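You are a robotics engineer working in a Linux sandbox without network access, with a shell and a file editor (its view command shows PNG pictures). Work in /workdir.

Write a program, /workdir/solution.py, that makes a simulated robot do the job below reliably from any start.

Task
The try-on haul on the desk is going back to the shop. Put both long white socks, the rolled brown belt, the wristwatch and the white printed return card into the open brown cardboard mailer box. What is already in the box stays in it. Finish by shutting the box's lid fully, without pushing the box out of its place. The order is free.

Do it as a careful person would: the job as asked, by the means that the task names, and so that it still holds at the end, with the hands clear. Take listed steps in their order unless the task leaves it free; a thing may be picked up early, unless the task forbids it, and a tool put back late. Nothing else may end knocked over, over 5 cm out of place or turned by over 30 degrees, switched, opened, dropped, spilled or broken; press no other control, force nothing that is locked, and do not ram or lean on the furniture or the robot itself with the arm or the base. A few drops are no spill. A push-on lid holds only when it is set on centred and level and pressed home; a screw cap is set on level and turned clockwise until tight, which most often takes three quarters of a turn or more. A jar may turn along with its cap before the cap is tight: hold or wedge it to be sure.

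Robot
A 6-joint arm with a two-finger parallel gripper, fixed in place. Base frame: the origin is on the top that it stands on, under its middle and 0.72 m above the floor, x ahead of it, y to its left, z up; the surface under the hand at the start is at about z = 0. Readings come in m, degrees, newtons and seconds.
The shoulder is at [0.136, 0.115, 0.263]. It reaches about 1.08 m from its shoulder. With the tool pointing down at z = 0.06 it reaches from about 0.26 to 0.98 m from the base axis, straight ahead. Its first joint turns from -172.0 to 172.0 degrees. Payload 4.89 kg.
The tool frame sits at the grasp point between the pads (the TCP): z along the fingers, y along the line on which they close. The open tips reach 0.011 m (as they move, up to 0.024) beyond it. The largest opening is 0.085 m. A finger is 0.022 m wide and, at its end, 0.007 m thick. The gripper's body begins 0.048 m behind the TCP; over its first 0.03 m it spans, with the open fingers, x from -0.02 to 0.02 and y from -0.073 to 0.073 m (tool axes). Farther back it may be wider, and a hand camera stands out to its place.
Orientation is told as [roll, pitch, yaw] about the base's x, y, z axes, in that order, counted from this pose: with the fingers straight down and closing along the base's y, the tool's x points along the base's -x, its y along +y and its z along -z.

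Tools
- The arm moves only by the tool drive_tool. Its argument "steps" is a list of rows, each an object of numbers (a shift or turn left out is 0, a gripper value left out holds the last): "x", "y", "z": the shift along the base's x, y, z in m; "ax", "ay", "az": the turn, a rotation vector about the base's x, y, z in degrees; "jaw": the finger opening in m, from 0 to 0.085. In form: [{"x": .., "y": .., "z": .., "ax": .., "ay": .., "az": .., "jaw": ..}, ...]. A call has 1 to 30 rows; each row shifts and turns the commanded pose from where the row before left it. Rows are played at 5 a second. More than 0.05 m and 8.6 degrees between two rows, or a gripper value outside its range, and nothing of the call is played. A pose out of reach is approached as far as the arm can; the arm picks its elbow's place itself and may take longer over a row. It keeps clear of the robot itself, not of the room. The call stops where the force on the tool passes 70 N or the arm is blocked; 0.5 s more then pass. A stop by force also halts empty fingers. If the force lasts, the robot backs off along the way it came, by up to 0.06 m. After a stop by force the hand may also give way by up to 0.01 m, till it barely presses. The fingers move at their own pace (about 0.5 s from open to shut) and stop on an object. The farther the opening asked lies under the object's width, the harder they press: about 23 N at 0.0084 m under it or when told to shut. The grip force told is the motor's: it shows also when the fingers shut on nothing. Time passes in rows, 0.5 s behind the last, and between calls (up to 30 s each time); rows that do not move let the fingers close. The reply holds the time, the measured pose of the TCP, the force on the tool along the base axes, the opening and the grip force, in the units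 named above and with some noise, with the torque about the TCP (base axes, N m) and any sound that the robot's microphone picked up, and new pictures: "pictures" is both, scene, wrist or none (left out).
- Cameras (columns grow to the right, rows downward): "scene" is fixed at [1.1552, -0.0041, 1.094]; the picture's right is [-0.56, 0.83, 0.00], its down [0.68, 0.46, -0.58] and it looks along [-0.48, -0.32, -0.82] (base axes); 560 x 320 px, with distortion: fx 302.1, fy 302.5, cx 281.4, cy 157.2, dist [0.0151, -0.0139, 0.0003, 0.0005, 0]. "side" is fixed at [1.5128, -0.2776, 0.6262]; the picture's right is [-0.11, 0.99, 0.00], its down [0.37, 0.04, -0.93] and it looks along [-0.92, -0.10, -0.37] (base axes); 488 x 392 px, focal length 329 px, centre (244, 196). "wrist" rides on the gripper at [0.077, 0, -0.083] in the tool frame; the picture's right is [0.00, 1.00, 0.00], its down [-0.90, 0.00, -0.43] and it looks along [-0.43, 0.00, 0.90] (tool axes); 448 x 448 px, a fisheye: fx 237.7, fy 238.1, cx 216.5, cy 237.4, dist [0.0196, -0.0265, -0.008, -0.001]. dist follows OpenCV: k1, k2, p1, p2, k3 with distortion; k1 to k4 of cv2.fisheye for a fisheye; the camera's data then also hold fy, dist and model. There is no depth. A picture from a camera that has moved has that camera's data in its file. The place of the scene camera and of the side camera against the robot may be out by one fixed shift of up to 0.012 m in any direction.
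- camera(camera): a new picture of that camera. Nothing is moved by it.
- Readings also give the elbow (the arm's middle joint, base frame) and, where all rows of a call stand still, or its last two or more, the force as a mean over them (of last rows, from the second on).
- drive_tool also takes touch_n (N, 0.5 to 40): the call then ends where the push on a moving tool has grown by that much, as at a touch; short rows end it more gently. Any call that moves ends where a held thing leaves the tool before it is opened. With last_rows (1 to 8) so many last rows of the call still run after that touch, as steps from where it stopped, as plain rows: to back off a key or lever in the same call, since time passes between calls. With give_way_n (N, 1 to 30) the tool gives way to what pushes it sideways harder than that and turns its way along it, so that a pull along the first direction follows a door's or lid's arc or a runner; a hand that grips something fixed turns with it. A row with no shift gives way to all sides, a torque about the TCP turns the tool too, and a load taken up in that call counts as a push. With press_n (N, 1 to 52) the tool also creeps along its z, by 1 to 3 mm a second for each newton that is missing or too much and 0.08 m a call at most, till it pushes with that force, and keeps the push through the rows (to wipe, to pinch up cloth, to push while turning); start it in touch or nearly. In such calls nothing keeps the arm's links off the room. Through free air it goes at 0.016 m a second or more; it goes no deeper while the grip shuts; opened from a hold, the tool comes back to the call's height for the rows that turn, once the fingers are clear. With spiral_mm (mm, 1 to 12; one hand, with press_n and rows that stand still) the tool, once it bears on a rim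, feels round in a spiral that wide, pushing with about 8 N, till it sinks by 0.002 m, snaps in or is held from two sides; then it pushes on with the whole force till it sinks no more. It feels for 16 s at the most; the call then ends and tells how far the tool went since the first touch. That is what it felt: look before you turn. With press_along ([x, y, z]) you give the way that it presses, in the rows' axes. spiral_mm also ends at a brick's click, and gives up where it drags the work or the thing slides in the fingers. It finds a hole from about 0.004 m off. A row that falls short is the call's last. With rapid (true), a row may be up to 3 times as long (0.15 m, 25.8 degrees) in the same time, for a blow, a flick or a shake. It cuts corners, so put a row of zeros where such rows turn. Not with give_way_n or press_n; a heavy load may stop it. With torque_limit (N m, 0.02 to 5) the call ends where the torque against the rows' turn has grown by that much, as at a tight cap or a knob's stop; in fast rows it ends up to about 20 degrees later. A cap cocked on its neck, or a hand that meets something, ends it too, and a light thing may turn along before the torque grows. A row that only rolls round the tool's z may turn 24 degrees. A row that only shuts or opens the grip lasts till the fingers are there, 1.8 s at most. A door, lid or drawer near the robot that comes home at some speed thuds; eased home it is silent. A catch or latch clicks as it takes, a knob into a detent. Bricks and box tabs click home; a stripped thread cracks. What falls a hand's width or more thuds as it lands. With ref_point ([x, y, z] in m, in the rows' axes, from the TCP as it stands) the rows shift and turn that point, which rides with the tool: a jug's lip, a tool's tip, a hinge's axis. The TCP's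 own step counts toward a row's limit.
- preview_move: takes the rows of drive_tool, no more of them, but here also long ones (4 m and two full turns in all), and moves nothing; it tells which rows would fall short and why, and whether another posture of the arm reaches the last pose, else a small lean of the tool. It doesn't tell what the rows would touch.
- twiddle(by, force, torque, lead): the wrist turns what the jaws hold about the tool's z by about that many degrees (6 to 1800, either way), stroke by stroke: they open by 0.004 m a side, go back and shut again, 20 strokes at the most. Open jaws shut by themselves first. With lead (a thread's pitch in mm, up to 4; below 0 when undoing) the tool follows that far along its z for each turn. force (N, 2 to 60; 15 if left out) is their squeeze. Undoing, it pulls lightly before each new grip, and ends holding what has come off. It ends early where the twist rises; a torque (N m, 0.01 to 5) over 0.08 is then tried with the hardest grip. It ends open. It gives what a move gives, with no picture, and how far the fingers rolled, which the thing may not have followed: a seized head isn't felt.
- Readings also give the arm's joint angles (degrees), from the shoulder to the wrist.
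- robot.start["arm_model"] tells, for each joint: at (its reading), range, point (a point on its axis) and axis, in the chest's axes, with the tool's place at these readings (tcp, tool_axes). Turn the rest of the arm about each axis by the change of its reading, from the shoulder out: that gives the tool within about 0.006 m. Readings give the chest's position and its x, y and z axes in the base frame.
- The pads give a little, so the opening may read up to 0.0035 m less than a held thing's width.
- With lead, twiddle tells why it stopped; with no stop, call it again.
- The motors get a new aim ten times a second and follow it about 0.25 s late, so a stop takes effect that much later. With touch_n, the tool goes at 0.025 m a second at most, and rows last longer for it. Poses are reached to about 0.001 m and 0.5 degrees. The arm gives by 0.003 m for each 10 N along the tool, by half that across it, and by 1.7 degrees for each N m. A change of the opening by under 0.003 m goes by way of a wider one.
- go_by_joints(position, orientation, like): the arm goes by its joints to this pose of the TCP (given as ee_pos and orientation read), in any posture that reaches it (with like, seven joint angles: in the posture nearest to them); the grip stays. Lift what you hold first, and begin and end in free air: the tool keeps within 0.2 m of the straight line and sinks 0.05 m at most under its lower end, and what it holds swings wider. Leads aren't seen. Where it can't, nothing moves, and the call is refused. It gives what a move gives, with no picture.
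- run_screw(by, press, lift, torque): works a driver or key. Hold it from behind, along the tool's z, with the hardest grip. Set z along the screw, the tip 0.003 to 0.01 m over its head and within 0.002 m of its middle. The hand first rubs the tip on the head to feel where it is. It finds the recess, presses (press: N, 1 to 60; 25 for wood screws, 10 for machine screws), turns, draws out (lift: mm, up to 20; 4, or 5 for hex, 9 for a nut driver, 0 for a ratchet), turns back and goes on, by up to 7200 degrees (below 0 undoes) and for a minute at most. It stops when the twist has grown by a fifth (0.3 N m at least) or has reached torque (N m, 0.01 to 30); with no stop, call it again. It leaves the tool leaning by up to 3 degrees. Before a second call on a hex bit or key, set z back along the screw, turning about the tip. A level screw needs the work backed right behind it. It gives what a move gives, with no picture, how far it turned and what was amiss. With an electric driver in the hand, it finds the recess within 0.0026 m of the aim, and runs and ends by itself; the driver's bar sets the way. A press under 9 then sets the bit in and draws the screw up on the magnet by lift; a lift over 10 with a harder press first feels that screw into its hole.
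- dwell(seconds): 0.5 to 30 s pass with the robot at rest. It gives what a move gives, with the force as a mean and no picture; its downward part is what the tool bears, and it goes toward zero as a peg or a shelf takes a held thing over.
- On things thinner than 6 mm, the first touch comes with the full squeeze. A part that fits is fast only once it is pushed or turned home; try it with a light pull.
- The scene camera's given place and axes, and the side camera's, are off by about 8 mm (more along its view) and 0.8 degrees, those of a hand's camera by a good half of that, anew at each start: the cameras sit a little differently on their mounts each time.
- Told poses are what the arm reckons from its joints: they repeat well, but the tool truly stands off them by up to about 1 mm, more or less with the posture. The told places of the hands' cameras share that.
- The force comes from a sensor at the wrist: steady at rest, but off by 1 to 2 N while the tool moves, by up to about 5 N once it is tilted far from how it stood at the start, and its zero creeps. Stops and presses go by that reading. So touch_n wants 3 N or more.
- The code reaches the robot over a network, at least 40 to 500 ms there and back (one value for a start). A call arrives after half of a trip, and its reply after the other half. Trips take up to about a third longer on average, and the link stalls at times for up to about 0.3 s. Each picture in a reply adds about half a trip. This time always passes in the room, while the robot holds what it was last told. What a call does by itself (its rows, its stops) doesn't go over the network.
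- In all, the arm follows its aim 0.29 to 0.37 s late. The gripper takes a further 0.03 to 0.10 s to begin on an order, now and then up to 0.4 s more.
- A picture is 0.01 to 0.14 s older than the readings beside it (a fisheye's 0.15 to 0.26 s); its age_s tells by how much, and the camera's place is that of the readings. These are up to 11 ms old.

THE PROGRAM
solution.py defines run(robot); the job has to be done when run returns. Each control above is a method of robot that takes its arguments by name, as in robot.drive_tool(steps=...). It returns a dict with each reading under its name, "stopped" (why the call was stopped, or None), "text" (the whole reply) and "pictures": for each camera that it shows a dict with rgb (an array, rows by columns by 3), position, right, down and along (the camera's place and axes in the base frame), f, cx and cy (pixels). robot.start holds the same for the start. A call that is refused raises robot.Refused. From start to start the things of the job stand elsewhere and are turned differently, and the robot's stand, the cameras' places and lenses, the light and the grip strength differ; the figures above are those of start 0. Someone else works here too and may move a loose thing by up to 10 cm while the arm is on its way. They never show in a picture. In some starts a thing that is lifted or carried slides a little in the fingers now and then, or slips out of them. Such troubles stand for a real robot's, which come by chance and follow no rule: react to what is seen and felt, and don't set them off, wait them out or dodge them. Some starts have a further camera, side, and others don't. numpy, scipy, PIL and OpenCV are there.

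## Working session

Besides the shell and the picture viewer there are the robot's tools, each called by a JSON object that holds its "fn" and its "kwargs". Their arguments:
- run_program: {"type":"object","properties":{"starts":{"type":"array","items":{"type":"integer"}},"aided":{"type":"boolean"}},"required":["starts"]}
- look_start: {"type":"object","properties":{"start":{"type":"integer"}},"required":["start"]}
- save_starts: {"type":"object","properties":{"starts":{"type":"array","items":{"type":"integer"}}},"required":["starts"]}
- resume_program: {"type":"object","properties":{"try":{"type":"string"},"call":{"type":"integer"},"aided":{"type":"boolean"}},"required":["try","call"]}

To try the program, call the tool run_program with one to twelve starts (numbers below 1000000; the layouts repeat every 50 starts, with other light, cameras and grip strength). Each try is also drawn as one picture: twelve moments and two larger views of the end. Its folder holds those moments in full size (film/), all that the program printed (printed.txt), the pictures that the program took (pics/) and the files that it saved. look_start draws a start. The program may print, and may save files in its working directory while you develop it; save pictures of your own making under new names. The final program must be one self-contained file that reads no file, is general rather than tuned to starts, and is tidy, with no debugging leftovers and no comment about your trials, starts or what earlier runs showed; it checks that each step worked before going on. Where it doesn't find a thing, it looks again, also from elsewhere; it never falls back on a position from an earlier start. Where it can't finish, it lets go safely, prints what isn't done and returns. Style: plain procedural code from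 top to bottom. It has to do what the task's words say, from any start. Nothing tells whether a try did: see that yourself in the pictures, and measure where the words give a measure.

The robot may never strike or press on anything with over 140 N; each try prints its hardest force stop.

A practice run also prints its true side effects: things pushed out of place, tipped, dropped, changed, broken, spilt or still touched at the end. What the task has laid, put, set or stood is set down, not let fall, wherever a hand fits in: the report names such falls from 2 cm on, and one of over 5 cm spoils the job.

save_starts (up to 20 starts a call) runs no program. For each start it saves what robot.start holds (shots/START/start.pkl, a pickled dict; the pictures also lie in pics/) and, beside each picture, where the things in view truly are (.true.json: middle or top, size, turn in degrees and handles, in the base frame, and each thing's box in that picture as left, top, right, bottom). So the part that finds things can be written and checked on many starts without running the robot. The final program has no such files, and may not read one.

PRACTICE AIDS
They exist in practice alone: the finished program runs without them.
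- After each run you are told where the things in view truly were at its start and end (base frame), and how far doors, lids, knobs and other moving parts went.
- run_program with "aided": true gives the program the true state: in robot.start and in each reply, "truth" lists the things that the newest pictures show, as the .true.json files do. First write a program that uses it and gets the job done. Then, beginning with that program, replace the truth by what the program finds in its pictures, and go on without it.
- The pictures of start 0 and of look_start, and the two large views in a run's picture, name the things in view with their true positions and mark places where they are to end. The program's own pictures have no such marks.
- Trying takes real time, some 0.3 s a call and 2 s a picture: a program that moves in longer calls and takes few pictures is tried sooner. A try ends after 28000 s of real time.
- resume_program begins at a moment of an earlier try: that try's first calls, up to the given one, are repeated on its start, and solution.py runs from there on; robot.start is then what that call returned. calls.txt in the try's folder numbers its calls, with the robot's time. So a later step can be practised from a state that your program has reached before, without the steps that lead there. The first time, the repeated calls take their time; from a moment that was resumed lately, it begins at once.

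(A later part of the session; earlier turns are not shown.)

```bash
cd /workdir && ls && wc -l src/*.py dev/*.py && cat dev/build.sh && cat src/a_base.py
```

```text
dev
pics
runs
shots
solution.py
src
start0
  273 src/a_base.py
  191 src/b_cam.py
  229 src/c_find.py
   98 src/d_seek.py
  198 src/e_pack.py
  144 src/f_card.py
   52 src/g_lid.py
   48 src/z_run.py
   46 dev/dbg.py
   27 dev/kin.py
  146 dev/lib.py
   23 dev/load.py
   25 dev/m1.py
   62 dev/m2.py
   38 dev/m3.py
   21 dev/m4.py
   36 dev/m5.py
   33 dev/m6.py
   13 dev/mont.py
   17 dev/pics.py
   12 dev/rp.py
   14 dev/sheet.py
   19 dev/t.py
   13 dev/tab.py
 1778 total
#!/bin/bash
cd /workdir; cat src/*.py > solution.py; [ "$1" = final ] || cat dev/dbg.py >> solution.py
python3 -c "import ast;ast.parse(open('solution.py').read())"; python3 -m pyflakes solution.py 2>/dev/null | grep -v redefin; wc -l solution.py
"""Pack both socks, the belt, the watch and the return card into the mailer box, then shut its lid."""
import cv2
import numpy as np
from scipy.sparse.csgraph import dijkstra
from scipy.spatial import cKDTree
from scipy.spatial.transform import Rotation

# Sizes of the things (m). The box frame has x along the hinge, away from the robot,
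# y from the hinge to the front wall and z up from the desk under the box's middle.
BOX_X, BOX_Y, BOX_H = 0.20, 0.17, 0.095
LID_LENGTH, LID_FLAP = 0.345, 0.045
BELT_H, BELT_IN, BELT_OUT = 0.038, 0.021, 0.043
BUCKLE, BUCKLE_SLANT = 0.034, 41
WATCH_H, DIAL = 0.027, 0.019
CARD_L, CARD_W, CARD_BAND = 0.127, 0.076, 0.018
SOCK_H, SOCK_LENGTH, SOCK_AREA = 0.015, 0.36, 0.028
BED = 0.02

HEIGHT = {'belt': BELT_H, 'watch': WATCH_H}

# How high the TCP goes to carry a thing over the wall, and how far a doubled sock hangs under it (m).
CARRY, HANG = 0.17, 0.19

# Finger openings (m) on the way down to a thing, that show a good hold, and that let it go.
APPROACH = {'belt': 0.036, 'watch': 0.072}
HELD_WIDTH = {'belt': (0.0015, 0.022), 'watch': (0.015, 0.05), 'sock': (0.002, 0.04), 'card': (0.0007, 0.005)}
RELEASE = {'belt': 0.022, 'watch': 0.062}

# Where the things go if there is room (box frame), and how far the card is slid over the desk's edge.
WANTED = {'belt': (-0.07, 0.08), 'watch': (0.035, 0.08), 'card': (0.1, -0.01)}
OVERHANG = 0.049

OPEN = 0.085
UP = np.array([0.0, 0.0, 1.0])
TOOL_DOWN = np.diag([-1.0, 1.0, -1.0])

state = {}


class Mishap(Exception):
    """A step did not have the effect that it should have had."""


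# ---------------------------------------------------------------- geometry

def unit(v):
    v = np.asarray(v, float)
    return v / np.linalg.norm(v)


def turn(axis, degrees):
    return Rotation.from_rotvec(unit(axis) * np.radians(degrees)).as_matrix()


def heading(degrees):
    return np.array([np.cos(np.radians(degrees)), np.sin(np.radians(degrees)), 0.0])


def azimuth(v):
    return np.degrees(np.arctan2(v[1], v[0]))


def wrap(degrees, period=360):
    return (degrees + period / 2) % period - period / 2


def at_height(p, z):
    return np.array([p[0], p[1], z])


def radius(p):
    return np.hypot(p[0], p[1])


def hand(facing, lean=0.0, towards=None):
    """Tool axes, fingers down, the hand camera looking along `facing`; then the fingers lean `towards`."""
    towards = facing if towards is None else towards
    return turn(np.cross(towards, UP), lean) @ turn(UP, azimuth(facing)) @ TOOL_DOWN


def tip_reach(width):
    """How far the fingertips stand beyond the TCP at this opening."""
    return 0.0242 - 0.0134 * (width / OPEN) ** 2.7


def box_axes(box):
    front = heading(box['front'])
    along = np.cross(front, UP)
    return np.column_stack([along * np.sign(along @ box['centre']), front, UP])


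def box_point(x, y, z):
    return state['box']['centre'] + box_axes(state['box']) @ [x, y, z]


def in_box_frame(points):
    return (np.asarray(points) - state['box']['centre']) @ box_axes(state['box'])


def lid_axes(angle):
    """In the box frame: along the hinge, from the hinge to the lid's free edge, and out of the lid's top."""
    return turn([1, 0, 0], angle)


HINGE = np.array([0.0, -BOX_Y, BOX_H])


# ---------------------------------------------------------------- the arm

def arm_pose(joints):
    """Tool position, tool axes, a point on each joint's axis and the Jacobian."""
    model = state['model']
    R, t, axes, points = np.eye(3), state['chest'], [], []
    for at, axis, point, angle in zip(model['at'], np.array(model['axis']), np.array(model['point']), joints):
        axes.append(R @ axis)
        points.append(R @ point + t)
        if axis.any():
            joint = cv2.Rodrigues(unit(axis) * np.radians(angle - at))[0]
            t, R = R @ (point - joint @ point) + t, R @ joint
    tcp = R @ model['tcp'] + t
    jacobian = np.vstack([np.cross(axes, tcp - np.array(points)).T, 0.3 * np.array(axes).T])
    return tcp, R @ np.array(model['tool_axes']).T, np.array(points), jacobian


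def arm_joints(p, R):
    """Joint angles for a tool pose, elbow up and away from the limits, or None if there are none."""
    limits = np.array(state['model']['range'], float)
    upright = Rotation.align_vectors([-UP], [R[:, 2]])[0].as_matrix() @ R
    swing = azimuth(p - 0.24 * R[:, 2]) - 12
    joints = np.array([swing, 40, 0, 80, 120, 90, wrap(swing - azimuth(-upright[:, 0]))])
    limits[6] = -360, 360
    for _ in range(25):
        tcp, axes, _, jacobian = arm_pose(joints)
        error = np.r_[p - tcp, 0.3 * cv2.Rodrigues(R @ axes.T)[0].ravel()]
        if np.linalg.norm(error) < 5e-4:
            joints[6] = wrap(joints[6])
            easy = 22 < joints[3] < 160 and 15 < joints[5] < 165 and joints[4] < 260 and abs(joints[6]) < 165
            return joints if easy else None
        change = np.degrees(jacobian.T @ np.linalg.solve(jacobian @ jacobian.T + 1e-4 * np.eye(6), error))
        joints = np.clip(joints + change * min(1, 25 / np.abs(change).max()), limits[:, 0], limits[:, 1])
    return None


def hand_spheres(width):
    """The gripper, its camera and the wrist as spheres in the tool frame: x, y, z, radius."""
    h, e = width / 2, tip_reach(width)
    finger = [(0.005, h + 0.004, e - 0.006, 0.006), (-0.005, h + 0.004, e - 0.006, 0.006),
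              (0, h + 0.006, e - 0.028, 0.012), (0, h + 0.014, e - 0.055, 0.02), (0, 0.048, -0.085, 0.024)]
    body = [(0, 0, -0.11, 0.04), (0, 0, -0.17, 0.045), (0, 0, -0.24, 0.06), (0.085, 0, -0.092, 0.026)]
    return np.array(finger + [(x, -y, z, r) for x, y, z, r in finger] + body)


def box_clearance(joints, width):
    """The least distance between the arm and the box's walls or lid."""
    p, R, points, _ = arm_pose(joints)
    spheres = hand_spheres(width)
    links = [points[5], points[4], 0.7 * points[4] + 0.3 * points[3]]
    centres = in_box_frame(np.vstack([p + spheres[:, :3] @ R.T, links]))
    radii = np.r_[spheres[:, 3], 0.06, 0.06, 0.05]
    if (np.hypot(*(p + spheres[:, :3] @ R.T)[:, :2].T) - spheres[:, 3]).min() < 0.11:
        return -1.0
    folded = np.c_[np.abs(centres[:, :2]), centres[:, 2]]
    on_lid = (np.c_[folded[:, 0], centres[:, 1:]] - HINGE) @ lid_axes(state['box']['lid'])
    slabs = [(folded, (BOX_X, 0, 0), (0.002, BOX_Y, BOX_H)),
             (folded, (0, BOX_Y, 0), (BOX_X, 0.002, BOX_H)),
             (on_lid, (0, LID_LENGTH / 2, 0), (BOX_X, LID_LENGTH / 2, 0.002)),
             (on_lid, (0, LID_LENGTH, -LID_FLAP / 2), (BOX_X, 0.002, LID_FLAP / 2)),
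             (on_lid, (BOX_X, LID_LENGTH / 2, -LID_FLAP / 2), (0.005, LID_LENGTH / 2, LID_FLAP / 2))]
    return min((np.linalg.norm(np.maximum(np.abs(q - middle) - half, 0), axis=1) - radii).min()
               for q, middle, half in slabs)


def usable(p, R, width, margin=0.012):
    joints = arm_joints(p, R)
    return joints is not None and box_clearance(joints, width) > margin


def least_lean(points, facing, width):
    """The most upright hand that reaches all these points, leaning away from or towards the robot."""
    for lean in (0, 8, -8, 16, -16, 24, -24, 32, 40, 48):
        R = hand(facing, lean, at_height(points[0], 0))
        if all(usable(p, R, width) for p in points):
            return R
    return None


# ---------------------------------------------------------------- moving

def note(reply):
    state['reply'] = reply
    state['p'] = np.array(reply['ee_pos'], float)
    state['R'] = Rotation.from_euler('xyz', reply['orientation'], degrees=True).as_matrix() @ TOOL_DOWN
    state['joints'] = np.array(reply['joint angles'], float)
    state['width'] = reply['width']
    return reply


def rows_through(poses, step=0.045, angle=8.0):
    """Rows that lead from the present pose through the poses (position, axes, opening or None)."""
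    rows, p0, R0, w0 = [], state['p'], state['R'], state['width']
    for p, R, width in poses:
        change = np.r_[p - p0, Rotation.from_matrix(R @ R0.T).as_rotvec(degrees=True)]
        count = int(np.ceil(max(np.linalg.norm(change[:3]) / step, np.linalg.norm(change[3:]) / angle, 1e-6)))
        for k in range(1, count + 1):
            rows.append(dict(zip(('x', 'y', 'z', 'ax', 'ay', 'az'), (change / count).tolist())))
            if width is not None:
                rows[-1]['jaw'] = float(np.clip(w0 + (width - w0) * k / count, 0, OPEN))
        p0, R0, w0 = p, R, w0 if width is None else width
    return rows


def play(rows, touch=None, **options):
    """Play the rows. With `touch` (N), tell whether a touch ended them; any other stop is a mishap."""
    if touch is not None:
        options['touch_n'] = touch
    for first in range(0, len(rows), 30):
        stopped = note(state['robot'].drive_tool(steps=rows[first:first + 30], **options))['stopped']
        if stopped and touch is not None and 'as was asked' in stopped:
            return True
        if stopped:
            raise Mishap(stopped)
    return False


def move(p, R=None, width=None, step=0.045, touch=None):
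    return play(rows_through([(p, state['R'] if R is None else R, width)], step), touch)


def set_fingers(width):
    play([{'jaw': float(width)}, {}])


def joint_path(start, end, step):
    """Tool poses along the straight way in joint space, about one row apart."""
    coarse = [arm_pose(start + (end - start) * k / 8)[:2] for k in range(9)]
    rows = max(max(np.linalg.norm(b[0] - a[0]) / step,
                   np.degrees(Rotation.from_matrix(b[1] @ a[1].T).magnitude()) / 8.0)
               for a, b in zip(coarse, coarse[1:]))
    count = int(np.ceil(8.5 * rows + 1e-6))
    return [start + (end - start) * k / count for k in range(1, count + 1)]


def travel(p, R, width=None, step=0.045, height=0.15):
    """Go up, across and down to a pose, round the box's lid if it is in the way."""
    here, here_axes = state['p'], state['R']
    if radius(p - here) < 0.06 and Rotation.from_matrix(R @ here_axes.T).magnitude() < 0.6:
        height = 0
    lifted, above = at_height(here, max(here[2], height)), at_height(p, max(p[2], height))
    start = arm_joints(lifted, here_axes) if lifted[2] > here[2] else None
    start, end = state['joints'] if start is None else start, arm_joints(above, R)
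    if end is None:
        raise Mishap('the place is out of reach')
    corner = box_point(-BOX_X - 0.15, BOX_Y, max(lifted[2], above[2], 0.25))
    around = arm_joints(corner, hand(corner))
    for stops in ([start, end], [start, around, end]):
        if any(stop is None for stop in stops):
            continue
        path = [joints for a, b in zip(stops, stops[1:]) for joints in joint_path(a, b, step)]
        needed = min(0.02, 0.7 * box_clearance(start, state['width']), 0.7 * box_clearance(end, state['width']))
        if all(box_clearance(joints, state['width']) > needed for joints in path):
            break
    else:
        raise Mishap('no free way round the box')
    floor = min(lifted[2], above[2])
    poses = [(lifted, here_axes, None)] if lifted[2] > here[2] + 0.002 else []
    for tcp, axes, _, _ in map(arm_pose, path[:-1]):
        poses.append((at_height(tcp, max(tcp[2], floor)), axes, None))
    poses.append((above, R, width))
    if above[2] > p[2] + 0.002:
        poses.append((p, R, None))
    play(rows_through(poses, step))
    if np.linalg.norm(state['p'] - p) > 0.012:
        raise Mishap('the arm fell short of its aim')
```

```bash
cd /workdir && cat src/b_cam.py src/c_find.py
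```

```text
# ---------------------------------------------------------------- cameras

def project(camera, points):
    """Pixels of points given in the base frame."""
    d = np.asarray(points, float) - camera['position']
    x, y, z = d @ camera['right'], d @ camera['down'], d @ camera['along']
    k = camera.get('dist')
    if camera.get('model') == 'fisheye':
        r = np.hypot(x, y) + 1e-12
        angle = np.arctan2(r, z)
        a2 = np.minimum(angle, 1.25) ** 2
        scale = angle * (1 + a2 * (k[0] + a2 * (k[1] + a2 * (k[2] + a2 * k[3])))) / r
    else:
        scale = 1 / np.maximum(z, 0.02)
        if k is not None:
            r2 = np.minimum((x * x + y * y) * scale ** 2, 2.0)
            scale = scale * (1 + r2 * (k[0] + r2 * (k[1] + r2 * k[4])))
    return np.stack([camera['f'] * x * scale + camera['cx'],
                     camera.get('fy', camera['f']) * y * scale + camera['cy']], -1)


def fill_hull(image, camera, points, value=1):
    pixels = np.clip(project(camera, points), -2000, 2000)
    cv2.fillConvexPoly(image, cv2.convexHull(np.int32(pixels * 8)), value, shift=3)


def outline(corners):
    """Points along the sides of a polygon, as a fisheye shows them bent."""
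    corners = np.array(corners, float)
    return np.vstack([corners + (np.roll(corners, -1, axis=0) - corners) * k / 6 for k in range(6)])


def box_silhouette(camera, box, grow=0.0):
    x, y = BOX_X + grow, BOX_Y + grow
    body = np.vstack([outline([(-x, -y, z), (x, -y, z), (x, y, z), (-x, y, z)]) for z in (0, BOX_H + grow)])
    lid = np.vstack([outline([(-x, near, z), (x, near, z), (x, LID_LENGTH + grow, z), (-x, LID_LENGTH + grow, z)])
                     for near, z in ((0, grow), (0.04, -LID_FLAP - grow))])
    mask = np.zeros(camera['rgb'].shape[:2], np.uint8)
    for part in (body, HINGE + lid @ lid_axes(box['lid']).T):
        fill_hull(mask, camera, box['centre'] + part @ box_axes(box).T)
    return mask


def robot_silhouette(camera):
    """The pixels of the hand camera that show the gripper or the arm."""
    mask = np.zeros(camera['rgb'].shape[:2], np.uint8)
    h, e = state['width'] / 2, tip_reach(state['width'])
    slices = [(0.014, h - 0.004, h + 0.011, e + 0.004), (0.016, h - 0.004, h + 0.02, e - 0.03),
              (0.022, h - 0.006, h + 0.036, e - 0.038), (0.022, 0.0, 0.075, -0.085)]
    for side in (1, -1):
        for pair in zip(slices, slices[1:]):
            corners = [(x * s, y * side, z) for x, inner, outer, z in pair for s in (1, -1) for y in (inner, outer)]
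            fill_hull(mask, camera, state['p'] + np.array(corners) @ state['R'].T)
    palm = [(x, y, z) for x, z in ((0.02, -0.05), (-0.02, -0.05), (0.04, -0.1)) for y in (-0.04, 0, 0.04)]
    fill_hull(mask, camera, state['p'] + np.array(palm) @ state['R'].T)
    points = arm_pose(state['joints'])[2]
    upper_elbow = points[3] + points[1] - points[0]
    for a, b in ((at_height(points[0], 0.1), points[0]), (points[0], points[1]), (points[1], upper_elbow)):
        for point in np.linspace(a, b, 8):
            size = camera['f'] * 0.11 / max(np.linalg.norm(point - camera['position']), 0.1)
            cv2.circle(mask, tuple(int(v) for v in project(camera, point)), int(size), 1, -1)
    return mask


def colour_gains(rgb):
    """Gains that take a camera's colour cast out, judged by the grey and white things in its picture."""
    pixels = cv2.blur(rgb, (5, 5)).reshape(-1, 3).astype(np.float32)
    pixels = pixels[(pixels.min(1) > 20) & (pixels.max(1) < 245)]
    gains = np.ones(3, np.float32)
    for spread in (0.35, 0.2, 0.12):
        balanced = pixels * gains
        grey = np.ptp(balanced, axis=1) < spread * balanced.max(1)
        if grey.sum() > 200:
            mean = (pixels[grey] * pixels[grey, 1:2]).mean(0)
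            gains = mean[1] / mean
    return gains


def prepare(picture, name):
    """Add balanced colours, scaled so that white is near 1, and the mask of the pixels that show the room."""
    camera = {key: np.array(value) if isinstance(value, list) else value for key, value in picture.items()}
    rgb = np.ascontiguousarray(camera['rgb'])
    if name not in state['gains']:
        state['gains'][name] = colour_gains(rgb)
    colour = rgb.astype(np.float32) * state['gains'][name]
    seen = np.ones(rgb.shape[:2], bool)
    if name == 'wrist':
        v, u = np.indices(seen.shape)
        seen = (np.hypot(u - camera['cx'], v - camera['cy']) < 0.99 * camera['f']) & (robot_silhouette(camera) == 0)
    r, g, b = cv2.split(cv2.blur(colour, (3, 3)))
    wood = seen & (r > 1.6 * g) & (r > 15)
    if wood.mean() > 0.05:
        state['white'][name] = float(np.clip(7.0 * np.percentile((r - g)[wood], 70), 120, 260))
    camera['colour'] = colour / state['white'].get(name, 220.0)
    camera['seen'] = seen
    return camera


def look(name='wrist'):
    if name == 'wrist':
        play([{}])
    return prepare(state['robot'].camera(camera=name)['pictures'][name], name)


def is_desk(colour):
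    """The red-brown wood, also where a lamp glares on it or a shadow lies on it."""
    r, g, b = cv2.split(cv2.GaussianBlur(colour, (0, 0), 1.2))
    return (r - g > np.minimum(0.055, 0.3 * r + 0.008)) & (g - b < 0.4 * (r - b) + 0.008) & (g < 0.6)


def is_cardboard(colour):
    r, g, b = cv2.split(cv2.GaussianBlur(colour, (0, 0), 0.8))
    return (r > 0.14) & (r - b > 0.25 * r) & (r - b < 0.8 * r) & (g - b > 0.42 * (r - b)) & (g < 0.93 * r)


def top_view(camera, centre, half, z, pitch, inside=False):
    """The picture laid flat on the level plane at z. It holds what lies outside the box, or else inside it."""
    steps = np.arange(-round(half / pitch), round(half / pitch) + 1) * pitch
    x, y = np.meshgrid(centre[0] + steps, centre[1] + steps)
    points = np.stack([x, y, np.full_like(x, z)], -1)
    pixels = project(camera, points).astype(np.float32)
    if inside:
        seen = camera['seen']
        within = (np.abs(in_box_frame(points)[..., :2]) < (BOX_X, BOX_Y)).all(-1)
    else:
        seen = camera['seen'] & (box_silhouette(camera, state['box'], 0.004) == 0)
        within = True
    colour = cv2.remap(camera['colour'], pixels[..., 0], pixels[..., 1], cv2.INTER_LINEAR)
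    seen = (cv2.remap(np.uint8(seen), pixels[..., 0], pixels[..., 1], cv2.INTER_NEAREST) > 0) & within
    return {'colour': colour, 'seen': seen, 'points': points, 'pitch': pitch}


def place_of(view, cells):
    """Base-frame points of (column, row) cells of a top view."""
    cells = np.asarray(cells, float)
    return view['points'][0, 0] + np.concatenate([cells, np.zeros_like(cells[..., :1])], -1) * view['pitch']


def sample(view, image, points, outside=0):
    """Values of an image of a top view at base-frame points."""
    cells = np.int32(np.round((np.asarray(points)[..., :2] - view['points'][0, 0, :2]) / view['pitch']))
    within = ((cells >= 0) & (cells < image.shape[0])).all(-1)
    cells = np.clip(cells, 0, image.shape[0] - 1)
    return np.where(within, image[cells[..., 1], cells[..., 0]], outside)


# ---------------------------------------------------------------- finding the box

def box_evidence(camera):
    """Per pixel: how much it speaks for lying within the box's outline."""
    cardboard = is_cardboard(camera['colour'])
    return np.where(cardboard, 1.0, np.where(is_desk(camera['colour']), -1.0, -0.4)).astype(np.float32) * camera['seen']


def fit_box(cameras, box, size, least, fit_lid=False):
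    """Shift and turn the box's outline, in ever smaller steps, until it covers the cardboard best."""
    evidence = [box_evidence(camera) for camera in cameras]
    totals = [max((image > 0).sum(), 500) for image in evidence]

    def cover(candidate):
        return np.mean([image[box_silhouette(camera, candidate) > 0].sum() / total
                        for camera, image, total in zip(cameras, evidence, totals)])

    best = cover(box)
    while size >= least:
        changes = [{'centre': box['centre'] + size * heading(a)} for a in range(0, 360, 60)]
        changes += [{'front': box['front'] + s * 250 * size} for s in (1, -1)]
        changes += [{'lid': max(box['lid'] + s * 250 * size, 0)} for s in (1, -1) if fit_lid]
        score, k = max((cover({**box, **change}), k) for k, change in enumerate(changes))
        if score > best:
            best, box = score, {**box, **changes[k]}
        else:
            size /= 2
    return best, box


def guess_box(cameras):
    """The pose of the open box from pictures taken from afar, and how well it fits them."""
    steps = np.arange(-1.2, 1.2, 0.04)
    points = np.stack(np.meshgrid(steps, steps, [0.12]), -1).reshape(-1, 3)
    votes = np.zeros(len(points))
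    for camera in cameras:
        cardboard = cv2.blur(np.float32(is_cardboard(camera['colour']) & camera['seen']), (61, 61))
        pixels = project(camera, points).astype(np.float32)
        votes += cv2.remap(cardboard, pixels[:, :1], pixels[:, 1:], cv2.INTER_LINEAR).ravel()
    middle = at_height(points[np.argmax(votes)], 0)
    fits = [fit_box(cameras, {'centre': middle + 0.1 * heading(a), 'front': a, 'lid': 110.0}, 0.06, 0.03)
            for a in range(0, 360, 45)]
    return fit_box(cameras, max(fits, key=lambda fit: fit[0])[1], 0.02, 0.004, fit_lid=True)


# ---------------------------------------------------------------- finding the things

def ring_mean(view, image, inner, outer):
    """Round each cell, the mean of the image over a ring, and the part of the ring that is seen."""
    n = int(outer / view['pitch']) + 1
    distance = np.hypot(*np.mgrid[-n:n + 1, -n:n + 1]) * view['pitch']
    kernel = np.float32((distance >= inner) & (distance <= outer))
    kernel /= kernel.sum()
    seen = np.float32(view['seen'])
    part = cv2.filter2D(seen, -1, kernel, borderType=cv2.BORDER_CONSTANT)
    return cv2.filter2D(np.float32(image) * seen, -1, kernel, borderType=cv2.BORDER_CONSTANT) / np.maximum(part, 0.05), part


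def sector_means(view, image, centre, inner, outer, count=12):
    """The image's mean in each sector of a ring; nan where the sector is hidden."""
    directions = np.array([heading(a) for a in (np.arange(count * 4) - 1.5) * 90 / count])
    points = centre + np.linspace(inner, outer, 8)[None, :, None] * directions[:, None]
    values = sample(view, image, points).reshape(count, -1)
    seen = sample(view, view['seen'], points, False).reshape(count, -1)
    return np.where(seen.mean(1) > 0.4, (values * seen).sum(1) / np.maximum(seen.sum(1), 1), np.nan)


def peaks(view, response, least, count=6):
    response = response.copy()
    for _ in range(count):
        _, top, _, cell = cv2.minMaxLoc(response)
        if top < least:
            return
        yield place_of(view, cell)
        cv2.circle(response, cell, int(0.04 / view['pitch']), -1, -1)


def whiteness(view):
    return view['colour'].min(-1)


def seen_at(view, camera, points):
    """Where points above or below its plane show in a top view."""
    rays = points - camera['position']
    return camera['position'] + rays * (view['points'][0, 0, 2] - camera['position'][2]) / rays[..., 2:]


def find_buckle(camera, view, middle):
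    """The upright brass frame that stands off a belt's roll at a slant: how clear it is, its foot and its direction."""
    _, g, b = cv2.split(view['colour'])
    brass = np.minimum(cv2.morphologyEx(g - 0.4 * b, cv2.MORPH_TOPHAT, disc(view, 0.004)), 0.12)
    brass = cv2.GaussianBlur(brass, (0, 0), 0.0012 / view['pitch'])
    fits = []
    for slant in (BUCKLE_SLANT, -BUCKLE_SLANT):
        for angle in range(0, 360, 2):
            foot, axis = middle + (BELT_OUT + 0.001) * heading(angle), heading(angle + slant)
            bar = foot + np.r_[np.linspace(0.008, BUCKLE, 10), np.linspace(0.01, 0.025, 10) + BUCKLE][:, None] * axis
            top, bottom = (sample(view, brass * view['seen'], seen_at(view, camera, bar - z * UP)) for z in (0.002, 0.035))
            score = np.percentile(top[:10], 30) + top[:10].mean() + 0.5 * bottom[:10].mean() - top[10:].mean()
            fits.append((score * (1 if slant > 0 else 0.85), foot - middle, axis))
    return max(fits, key=lambda fit: fit[0])


def find_belts(camera, centre, half, floor=0.0, inside=False):
    """Rolled belts: rings of light brown coils round an empty core."""
    view = top_view(camera, centre, half, floor + BELT_H, 0.001 if half < 0.2 else 0.002, inside)
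    r, g, b = cv2.split(view['colour'])
    fine = cv2.GaussianBlur(g, (0, 0), 0.0005 / view['pitch'])
    stripes = np.abs(fine - cv2.GaussianBlur(g, (0, 0), 0.002 / view['pitch']))
    smooth = cv2.GaussianBlur(view['colour'], (0, 0), 0.002 / view['pitch'])
    warm = (smooth[..., 0] - smooth[..., 2] > 0.22 * smooth[..., 0]) & (smooth[..., 1] < 0.62)
    leather = warm * (2 * np.minimum(stripes, 0.06) + (0 if inside else np.clip((g - b) - 0.25 * (r - b), -0.03, 0.05)))
    coils, part = ring_mean(view, leather, BELT_IN + 0.002, BELT_OUT - 0.002)
    around = ring_mean(view, leather, BELT_OUT + 0.003, BELT_OUT + 0.012)[0]
    core = ring_mean(view, leather, 0, BELT_IN - 0.003)[0]
    found = []
    for p in peaks(view, np.float32((coils - 0.6 * around - 0.4 * core) * (part > 0.55)), 0.008):
        sectors = sector_means(view, leather, p, BELT_IN + 0.002, BELT_OUT - 0.002)
        score = np.nanpercentile(sectors, 15) - np.nanmedian(sector_means(view, leather, p, BELT_OUT + 0.006, 0.06))
        if score > 0.008:
            clear, foot, axis = find_buckle(camera, view, p)
            found.append({'p': at_height(p, floor), 'score': score + 0.25 * clear, 'buckle': foot, 'axis': axis})
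    return sorted(found, key=lambda thing: -thing['score'])


def find_watches(camera, centre, half, floor=0.0, inside=False):
    """Watches: a white dial with darker surroundings and a black strap on two sides."""
    view = top_view(camera, centre, half, floor + WATCH_H, 0.001 if half < 0.2 else 0.002, inside)
    white = np.minimum(whiteness(view), 0.8)
    dial, part = ring_mean(view, white, 0, DIAL - 0.001)
    around = ring_mean(view, white, DIAL + 0.003, DIAL + 0.01)[0]
    found = []
    for p in peaks(view, np.float32((dial - around) * (part > 0.7)), 0.15):
        face = sector_means(view, white, p, 0.006, DIAL - 0.005, 6)
        rim = sector_means(view, white, p, DIAL + 0.007, DIAL + 0.013)
        score = np.nanmin(face) - np.nanpercentile(rim, 70)
        smooth = cv2.GaussianBlur(view['colour'], (0, 0), 1.0)
        black = (smooth.max(-1) < 0.4) & (np.ptp(smooth, axis=-1) < 0.3 * smooth.max(-1) + 0.01)
        strap = np.array([(a, c, -0.005) for a in np.r_[-0.04:-0.022:7j, 0.022:0.04:7j] for c in np.linspace(-0.009, 0.009, 7)])
        strap = seen_at(view, camera, p + np.array([strap @ turn(UP, a).T for a in range(0, 180, 3)]))
        cover = (sample(view, black & view['seen'], strap) + 0.4 * ~sample(view, view['seen'], strap, False)).mean(1)
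        weights = np.maximum(cover - 0.8 * cover.max(), 0)
        angle = np.degrees(np.angle(weights @ np.exp(2j * np.radians(np.arange(0, 180, 3))))) / 2
        if score > 0.2 and cover.max() > 0.15:
            found.append({'p': at_height(p, floor), 'score': score + 0.3 * cover.max(), 'axis': heading(angle)})
    return sorted(found, key=lambda thing: -thing['score'])


def blobs(mask, least):
    count, labels, stats, _ = cv2.connectedComponentsWithStats(np.uint8(mask))
    return [labels == k for k in range(1, count) if stats[k, cv2.CC_STAT_AREA] >= least]


def disc(view, size):
    n = 2 * int(round(size / view['pitch'])) + 1
    return cv2.getStructuringElement(cv2.MORPH_ELLIPSE, (n, n))


def filled(mask):
    contours = cv2.findContours(np.uint8(mask), cv2.RETR_EXTERNAL, cv2.CHAIN_APPROX_SIMPLE)[0]
    return cv2.drawContours(np.zeros(mask.shape, np.uint8), contours, -1, 1, -1)


def pale(view, least):
    """White or light grey, as neither the wood under a lamp's glare nor the cardboard is."""
    r, g, b = cv2.split(cv2.GaussianBlur(view['colour'], (0, 0), 0.8))
    return view['seen'] & (np.minimum(g, b) > least) & (np.abs(r - b) < 0.25 * r) & ((r - g < 0.035) | (g > 0.55))


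def longest_run(values, flags):
    """The first and the last value of the longest stretch of set flags."""
    edges = np.flatnonzero(np.diff(np.r_[0, flags, 0])).reshape(-1, 2)
    if not len(edges):
        return 0.0, 0.0
    first, end = edges[np.argmax(edges[:, 1] - edges[:, 0])]
    return values[first], values[end - 1]


def find_cards(camera, centre, half, floor=0.0, inside=False):
    """Cards: a white oblong, with a dark lettered band along one side where it lies face up."""
    view = top_view(camera, centre, half, floor, 0.001 if half < 0.2 else 0.002, inside)
    white = filled(pale(view, 0.45))
    found = []
    for blob in blobs(cv2.morphologyEx(white, cv2.MORPH_OPEN, disc(view, 0.01)), 0.004 / view['pitch'] ** 2):
        cell, size, angle = cv2.minAreaRect(cv2.findNonZero(np.uint8(blob)))
        length = max(size) * view['pitch']
        axis = heading(angle if size[0] > size[1] else angle + 90)
        across, middle = np.cross(UP, axis), place_of(view, cell)
        offsets = np.arange(-0.07, 0.07, 0.001)
        points = middle + offsets[:, None, None] * across + np.linspace(-0.47, 0.47, 60)[:, None] * length * axis
        low, high = longest_run(offsets, sample(view, white, points).mean(1) > 0.93)
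        if abs(length - CARD_L) > 0.02 or not 0.38 < (high - low) / length < 0.68 or min(size) > 0.7 * max(size):
            continue
        score, missing = 1 - 8 * abs(length - CARD_L), max(CARD_W / CARD_L * length - (high - low), 0)
        if missing > 0.01:
            red, _, blue = cv2.split(view['colour'])
            printed = sample(view, np.float32(red - blue < 0.03 + 0.15 * red) + white, points).mean(1)
            below, above = (printed[np.abs(offsets - band) < CARD_BAND / 3].mean()
                            for band in (low - CARD_BAND / 2, high + CARD_BAND / 2))
            if max(below, above) < 0.6:
                continue
            low, high = (low - missing, high) if below > above else (low, high + missing)
            score += 0.5
        found.append({'p': middle + (low + high) / 2 * across, 'axis': axis, 'score': score})
    return sorted(found, key=lambda thing: -thing['score'])


def spine(view, blob):
    """The middle line of a long blob, end to end, and the distance along it."""
    depth = cv2.distanceTransform(np.uint8(blob), cv2.DIST_L2, 5)
    cells = np.argwhere(blob[::2, ::2])[:, ::-1] * 2
    graph = cKDTree(cells).sparse_distance_matrix(cKDTree(cells), 4.6, output_type='coo_matrix')
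    start = np.argmax(np.nan_to_num(dijkstra(graph, indices=len(cells) // 2), posinf=0))
    end = np.argmax(np.nan_to_num(dijkstra(graph, indices=start), posinf=0))
    room = depth[cells[:, 1], cells[:, 0]] + 1
    graph.data = graph.data / (room[graph.row] + room[graph.col]) ** 2
    before = dijkstra(graph, indices=start, return_predecessors=True)[1]
    path = [end]
    while before[path[-1]] >= 0:
        path.append(before[path[-1]])
    line = place_of(view, cells[path])
    return line, np.r_[0, np.cumsum(np.linalg.norm(np.diff(line, axis=0), axis=1))]


def find_socks(camera, centre, half, floor=0.0, inside=False):
    """Socks: large white blobs with grey toes and heels. Each is given by its middle, counted from the toe."""
    view = top_view(camera, centre, half, floor + SOCK_H, 0.003, inside)
    white = cv2.morphologyEx(np.uint8(pale(view, 0.55)), cv2.MORPH_OPEN, disc(view, 0.009))
    cloth = filled(pale(view, 0.33) & (cv2.dilate(white, disc(view, 0.06)) > 0))
    found = []
    for neck in (0.012, 0.021, 0.03):
        found = []
        for blob in blobs(cv2.morphologyEx(cloth, cv2.MORPH_OPEN, disc(view, neck)), 0.0095 / view['pitch'] ** 2):
            area = blob.sum() * view['pitch'] ** 2
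            line, distance = spine(view, blob)
            middle = min(distance[-1], SOCK_LENGTH + 0.01) / 2
            ends = [np.median(sample(view, whiteness(view), line[np.abs(distance - d) < 0.018])) for d in (0.02, distance[-1] - 0.02)]
            middle = middle if ends[0] < ends[1] else distance[-1] - middle
            before, p, after = (line[np.argmin(np.abs(distance - middle - d))] for d in (-0.045, 0, 0.045))
            cut = (cv2.dilate(np.uint8(blob), disc(view, 0.009)) > 0) & ~view['seen']
            if (white[blob] > 0).mean() > 0.4 and radius(p) > 0.2 and radius(after - before) > 0:
                found.append({'p': at_height(p, floor), 'axis': unit(after - before), 'area': area, 'line': line,
                              'length': distance[-1], 'whole': not cut.any(), 'score': min(area / SOCK_AREA, 1)})
        if all(sock['area'] < 1.25 * SOCK_AREA for sock in found):
            break
    return sorted(found, key=lambda thing: -thing['score'])


FINDERS = {'belt': find_belts, 'watch': find_watches, 'card': find_cards, 'sock': find_socks}
SURE = {'belt': 0.06, 'watch': 0.65, 'card': 0.8, 'sock': 0.33}


def desk_edge(camera, centre, half):
    """The straight edge of the desk that shows most in the picture: a point on it and the outward direction."""
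    view = top_view(camera, centre, half, 0.0, 0.002)
    desk = cv2.medianBlur(np.uint8(is_desk(view['colour'])), 5) > 0
    clear = cv2.erode(np.uint8(view['seen']), disc(view, 0.006)) > 0
    border = desk & clear & (cv2.erode(np.uint8(desk), np.ones((3, 3), np.uint8)) == 0)
    points = view['points'][border]
    lines = cv2.HoughLines(np.uint8(border) * 255, 2, np.pi / 360, int(0.1 / view['pitch']))
    for distance, angle in ([] if lines is None else lines[:60, 0]):
        normal = heading(np.degrees(angle))
        point = place_of(view, normal[:2] * distance)
        for band in (0.008, 0.004):
            on_line = points[np.abs((points - point) @ normal) < band]
            point = on_line.mean(0)
            normal = np.r_[np.linalg.svd(on_line[:, :2] - point[:2], full_matrices=False)[2][1], 0]
        normal = normal * np.sign((point - state['box']['centre']) @ normal)
        beyond = view['seen'] & (np.abs((view['points'] - point) @ normal - 0.06) < 0.05)
        if beyond.sum() > 500 and desk[beyond].mean() < 0.12 and abs(point @ normal) < 0.45:
            return {'p': point + 0.001 * normal, 'out': normal}
    return None
```

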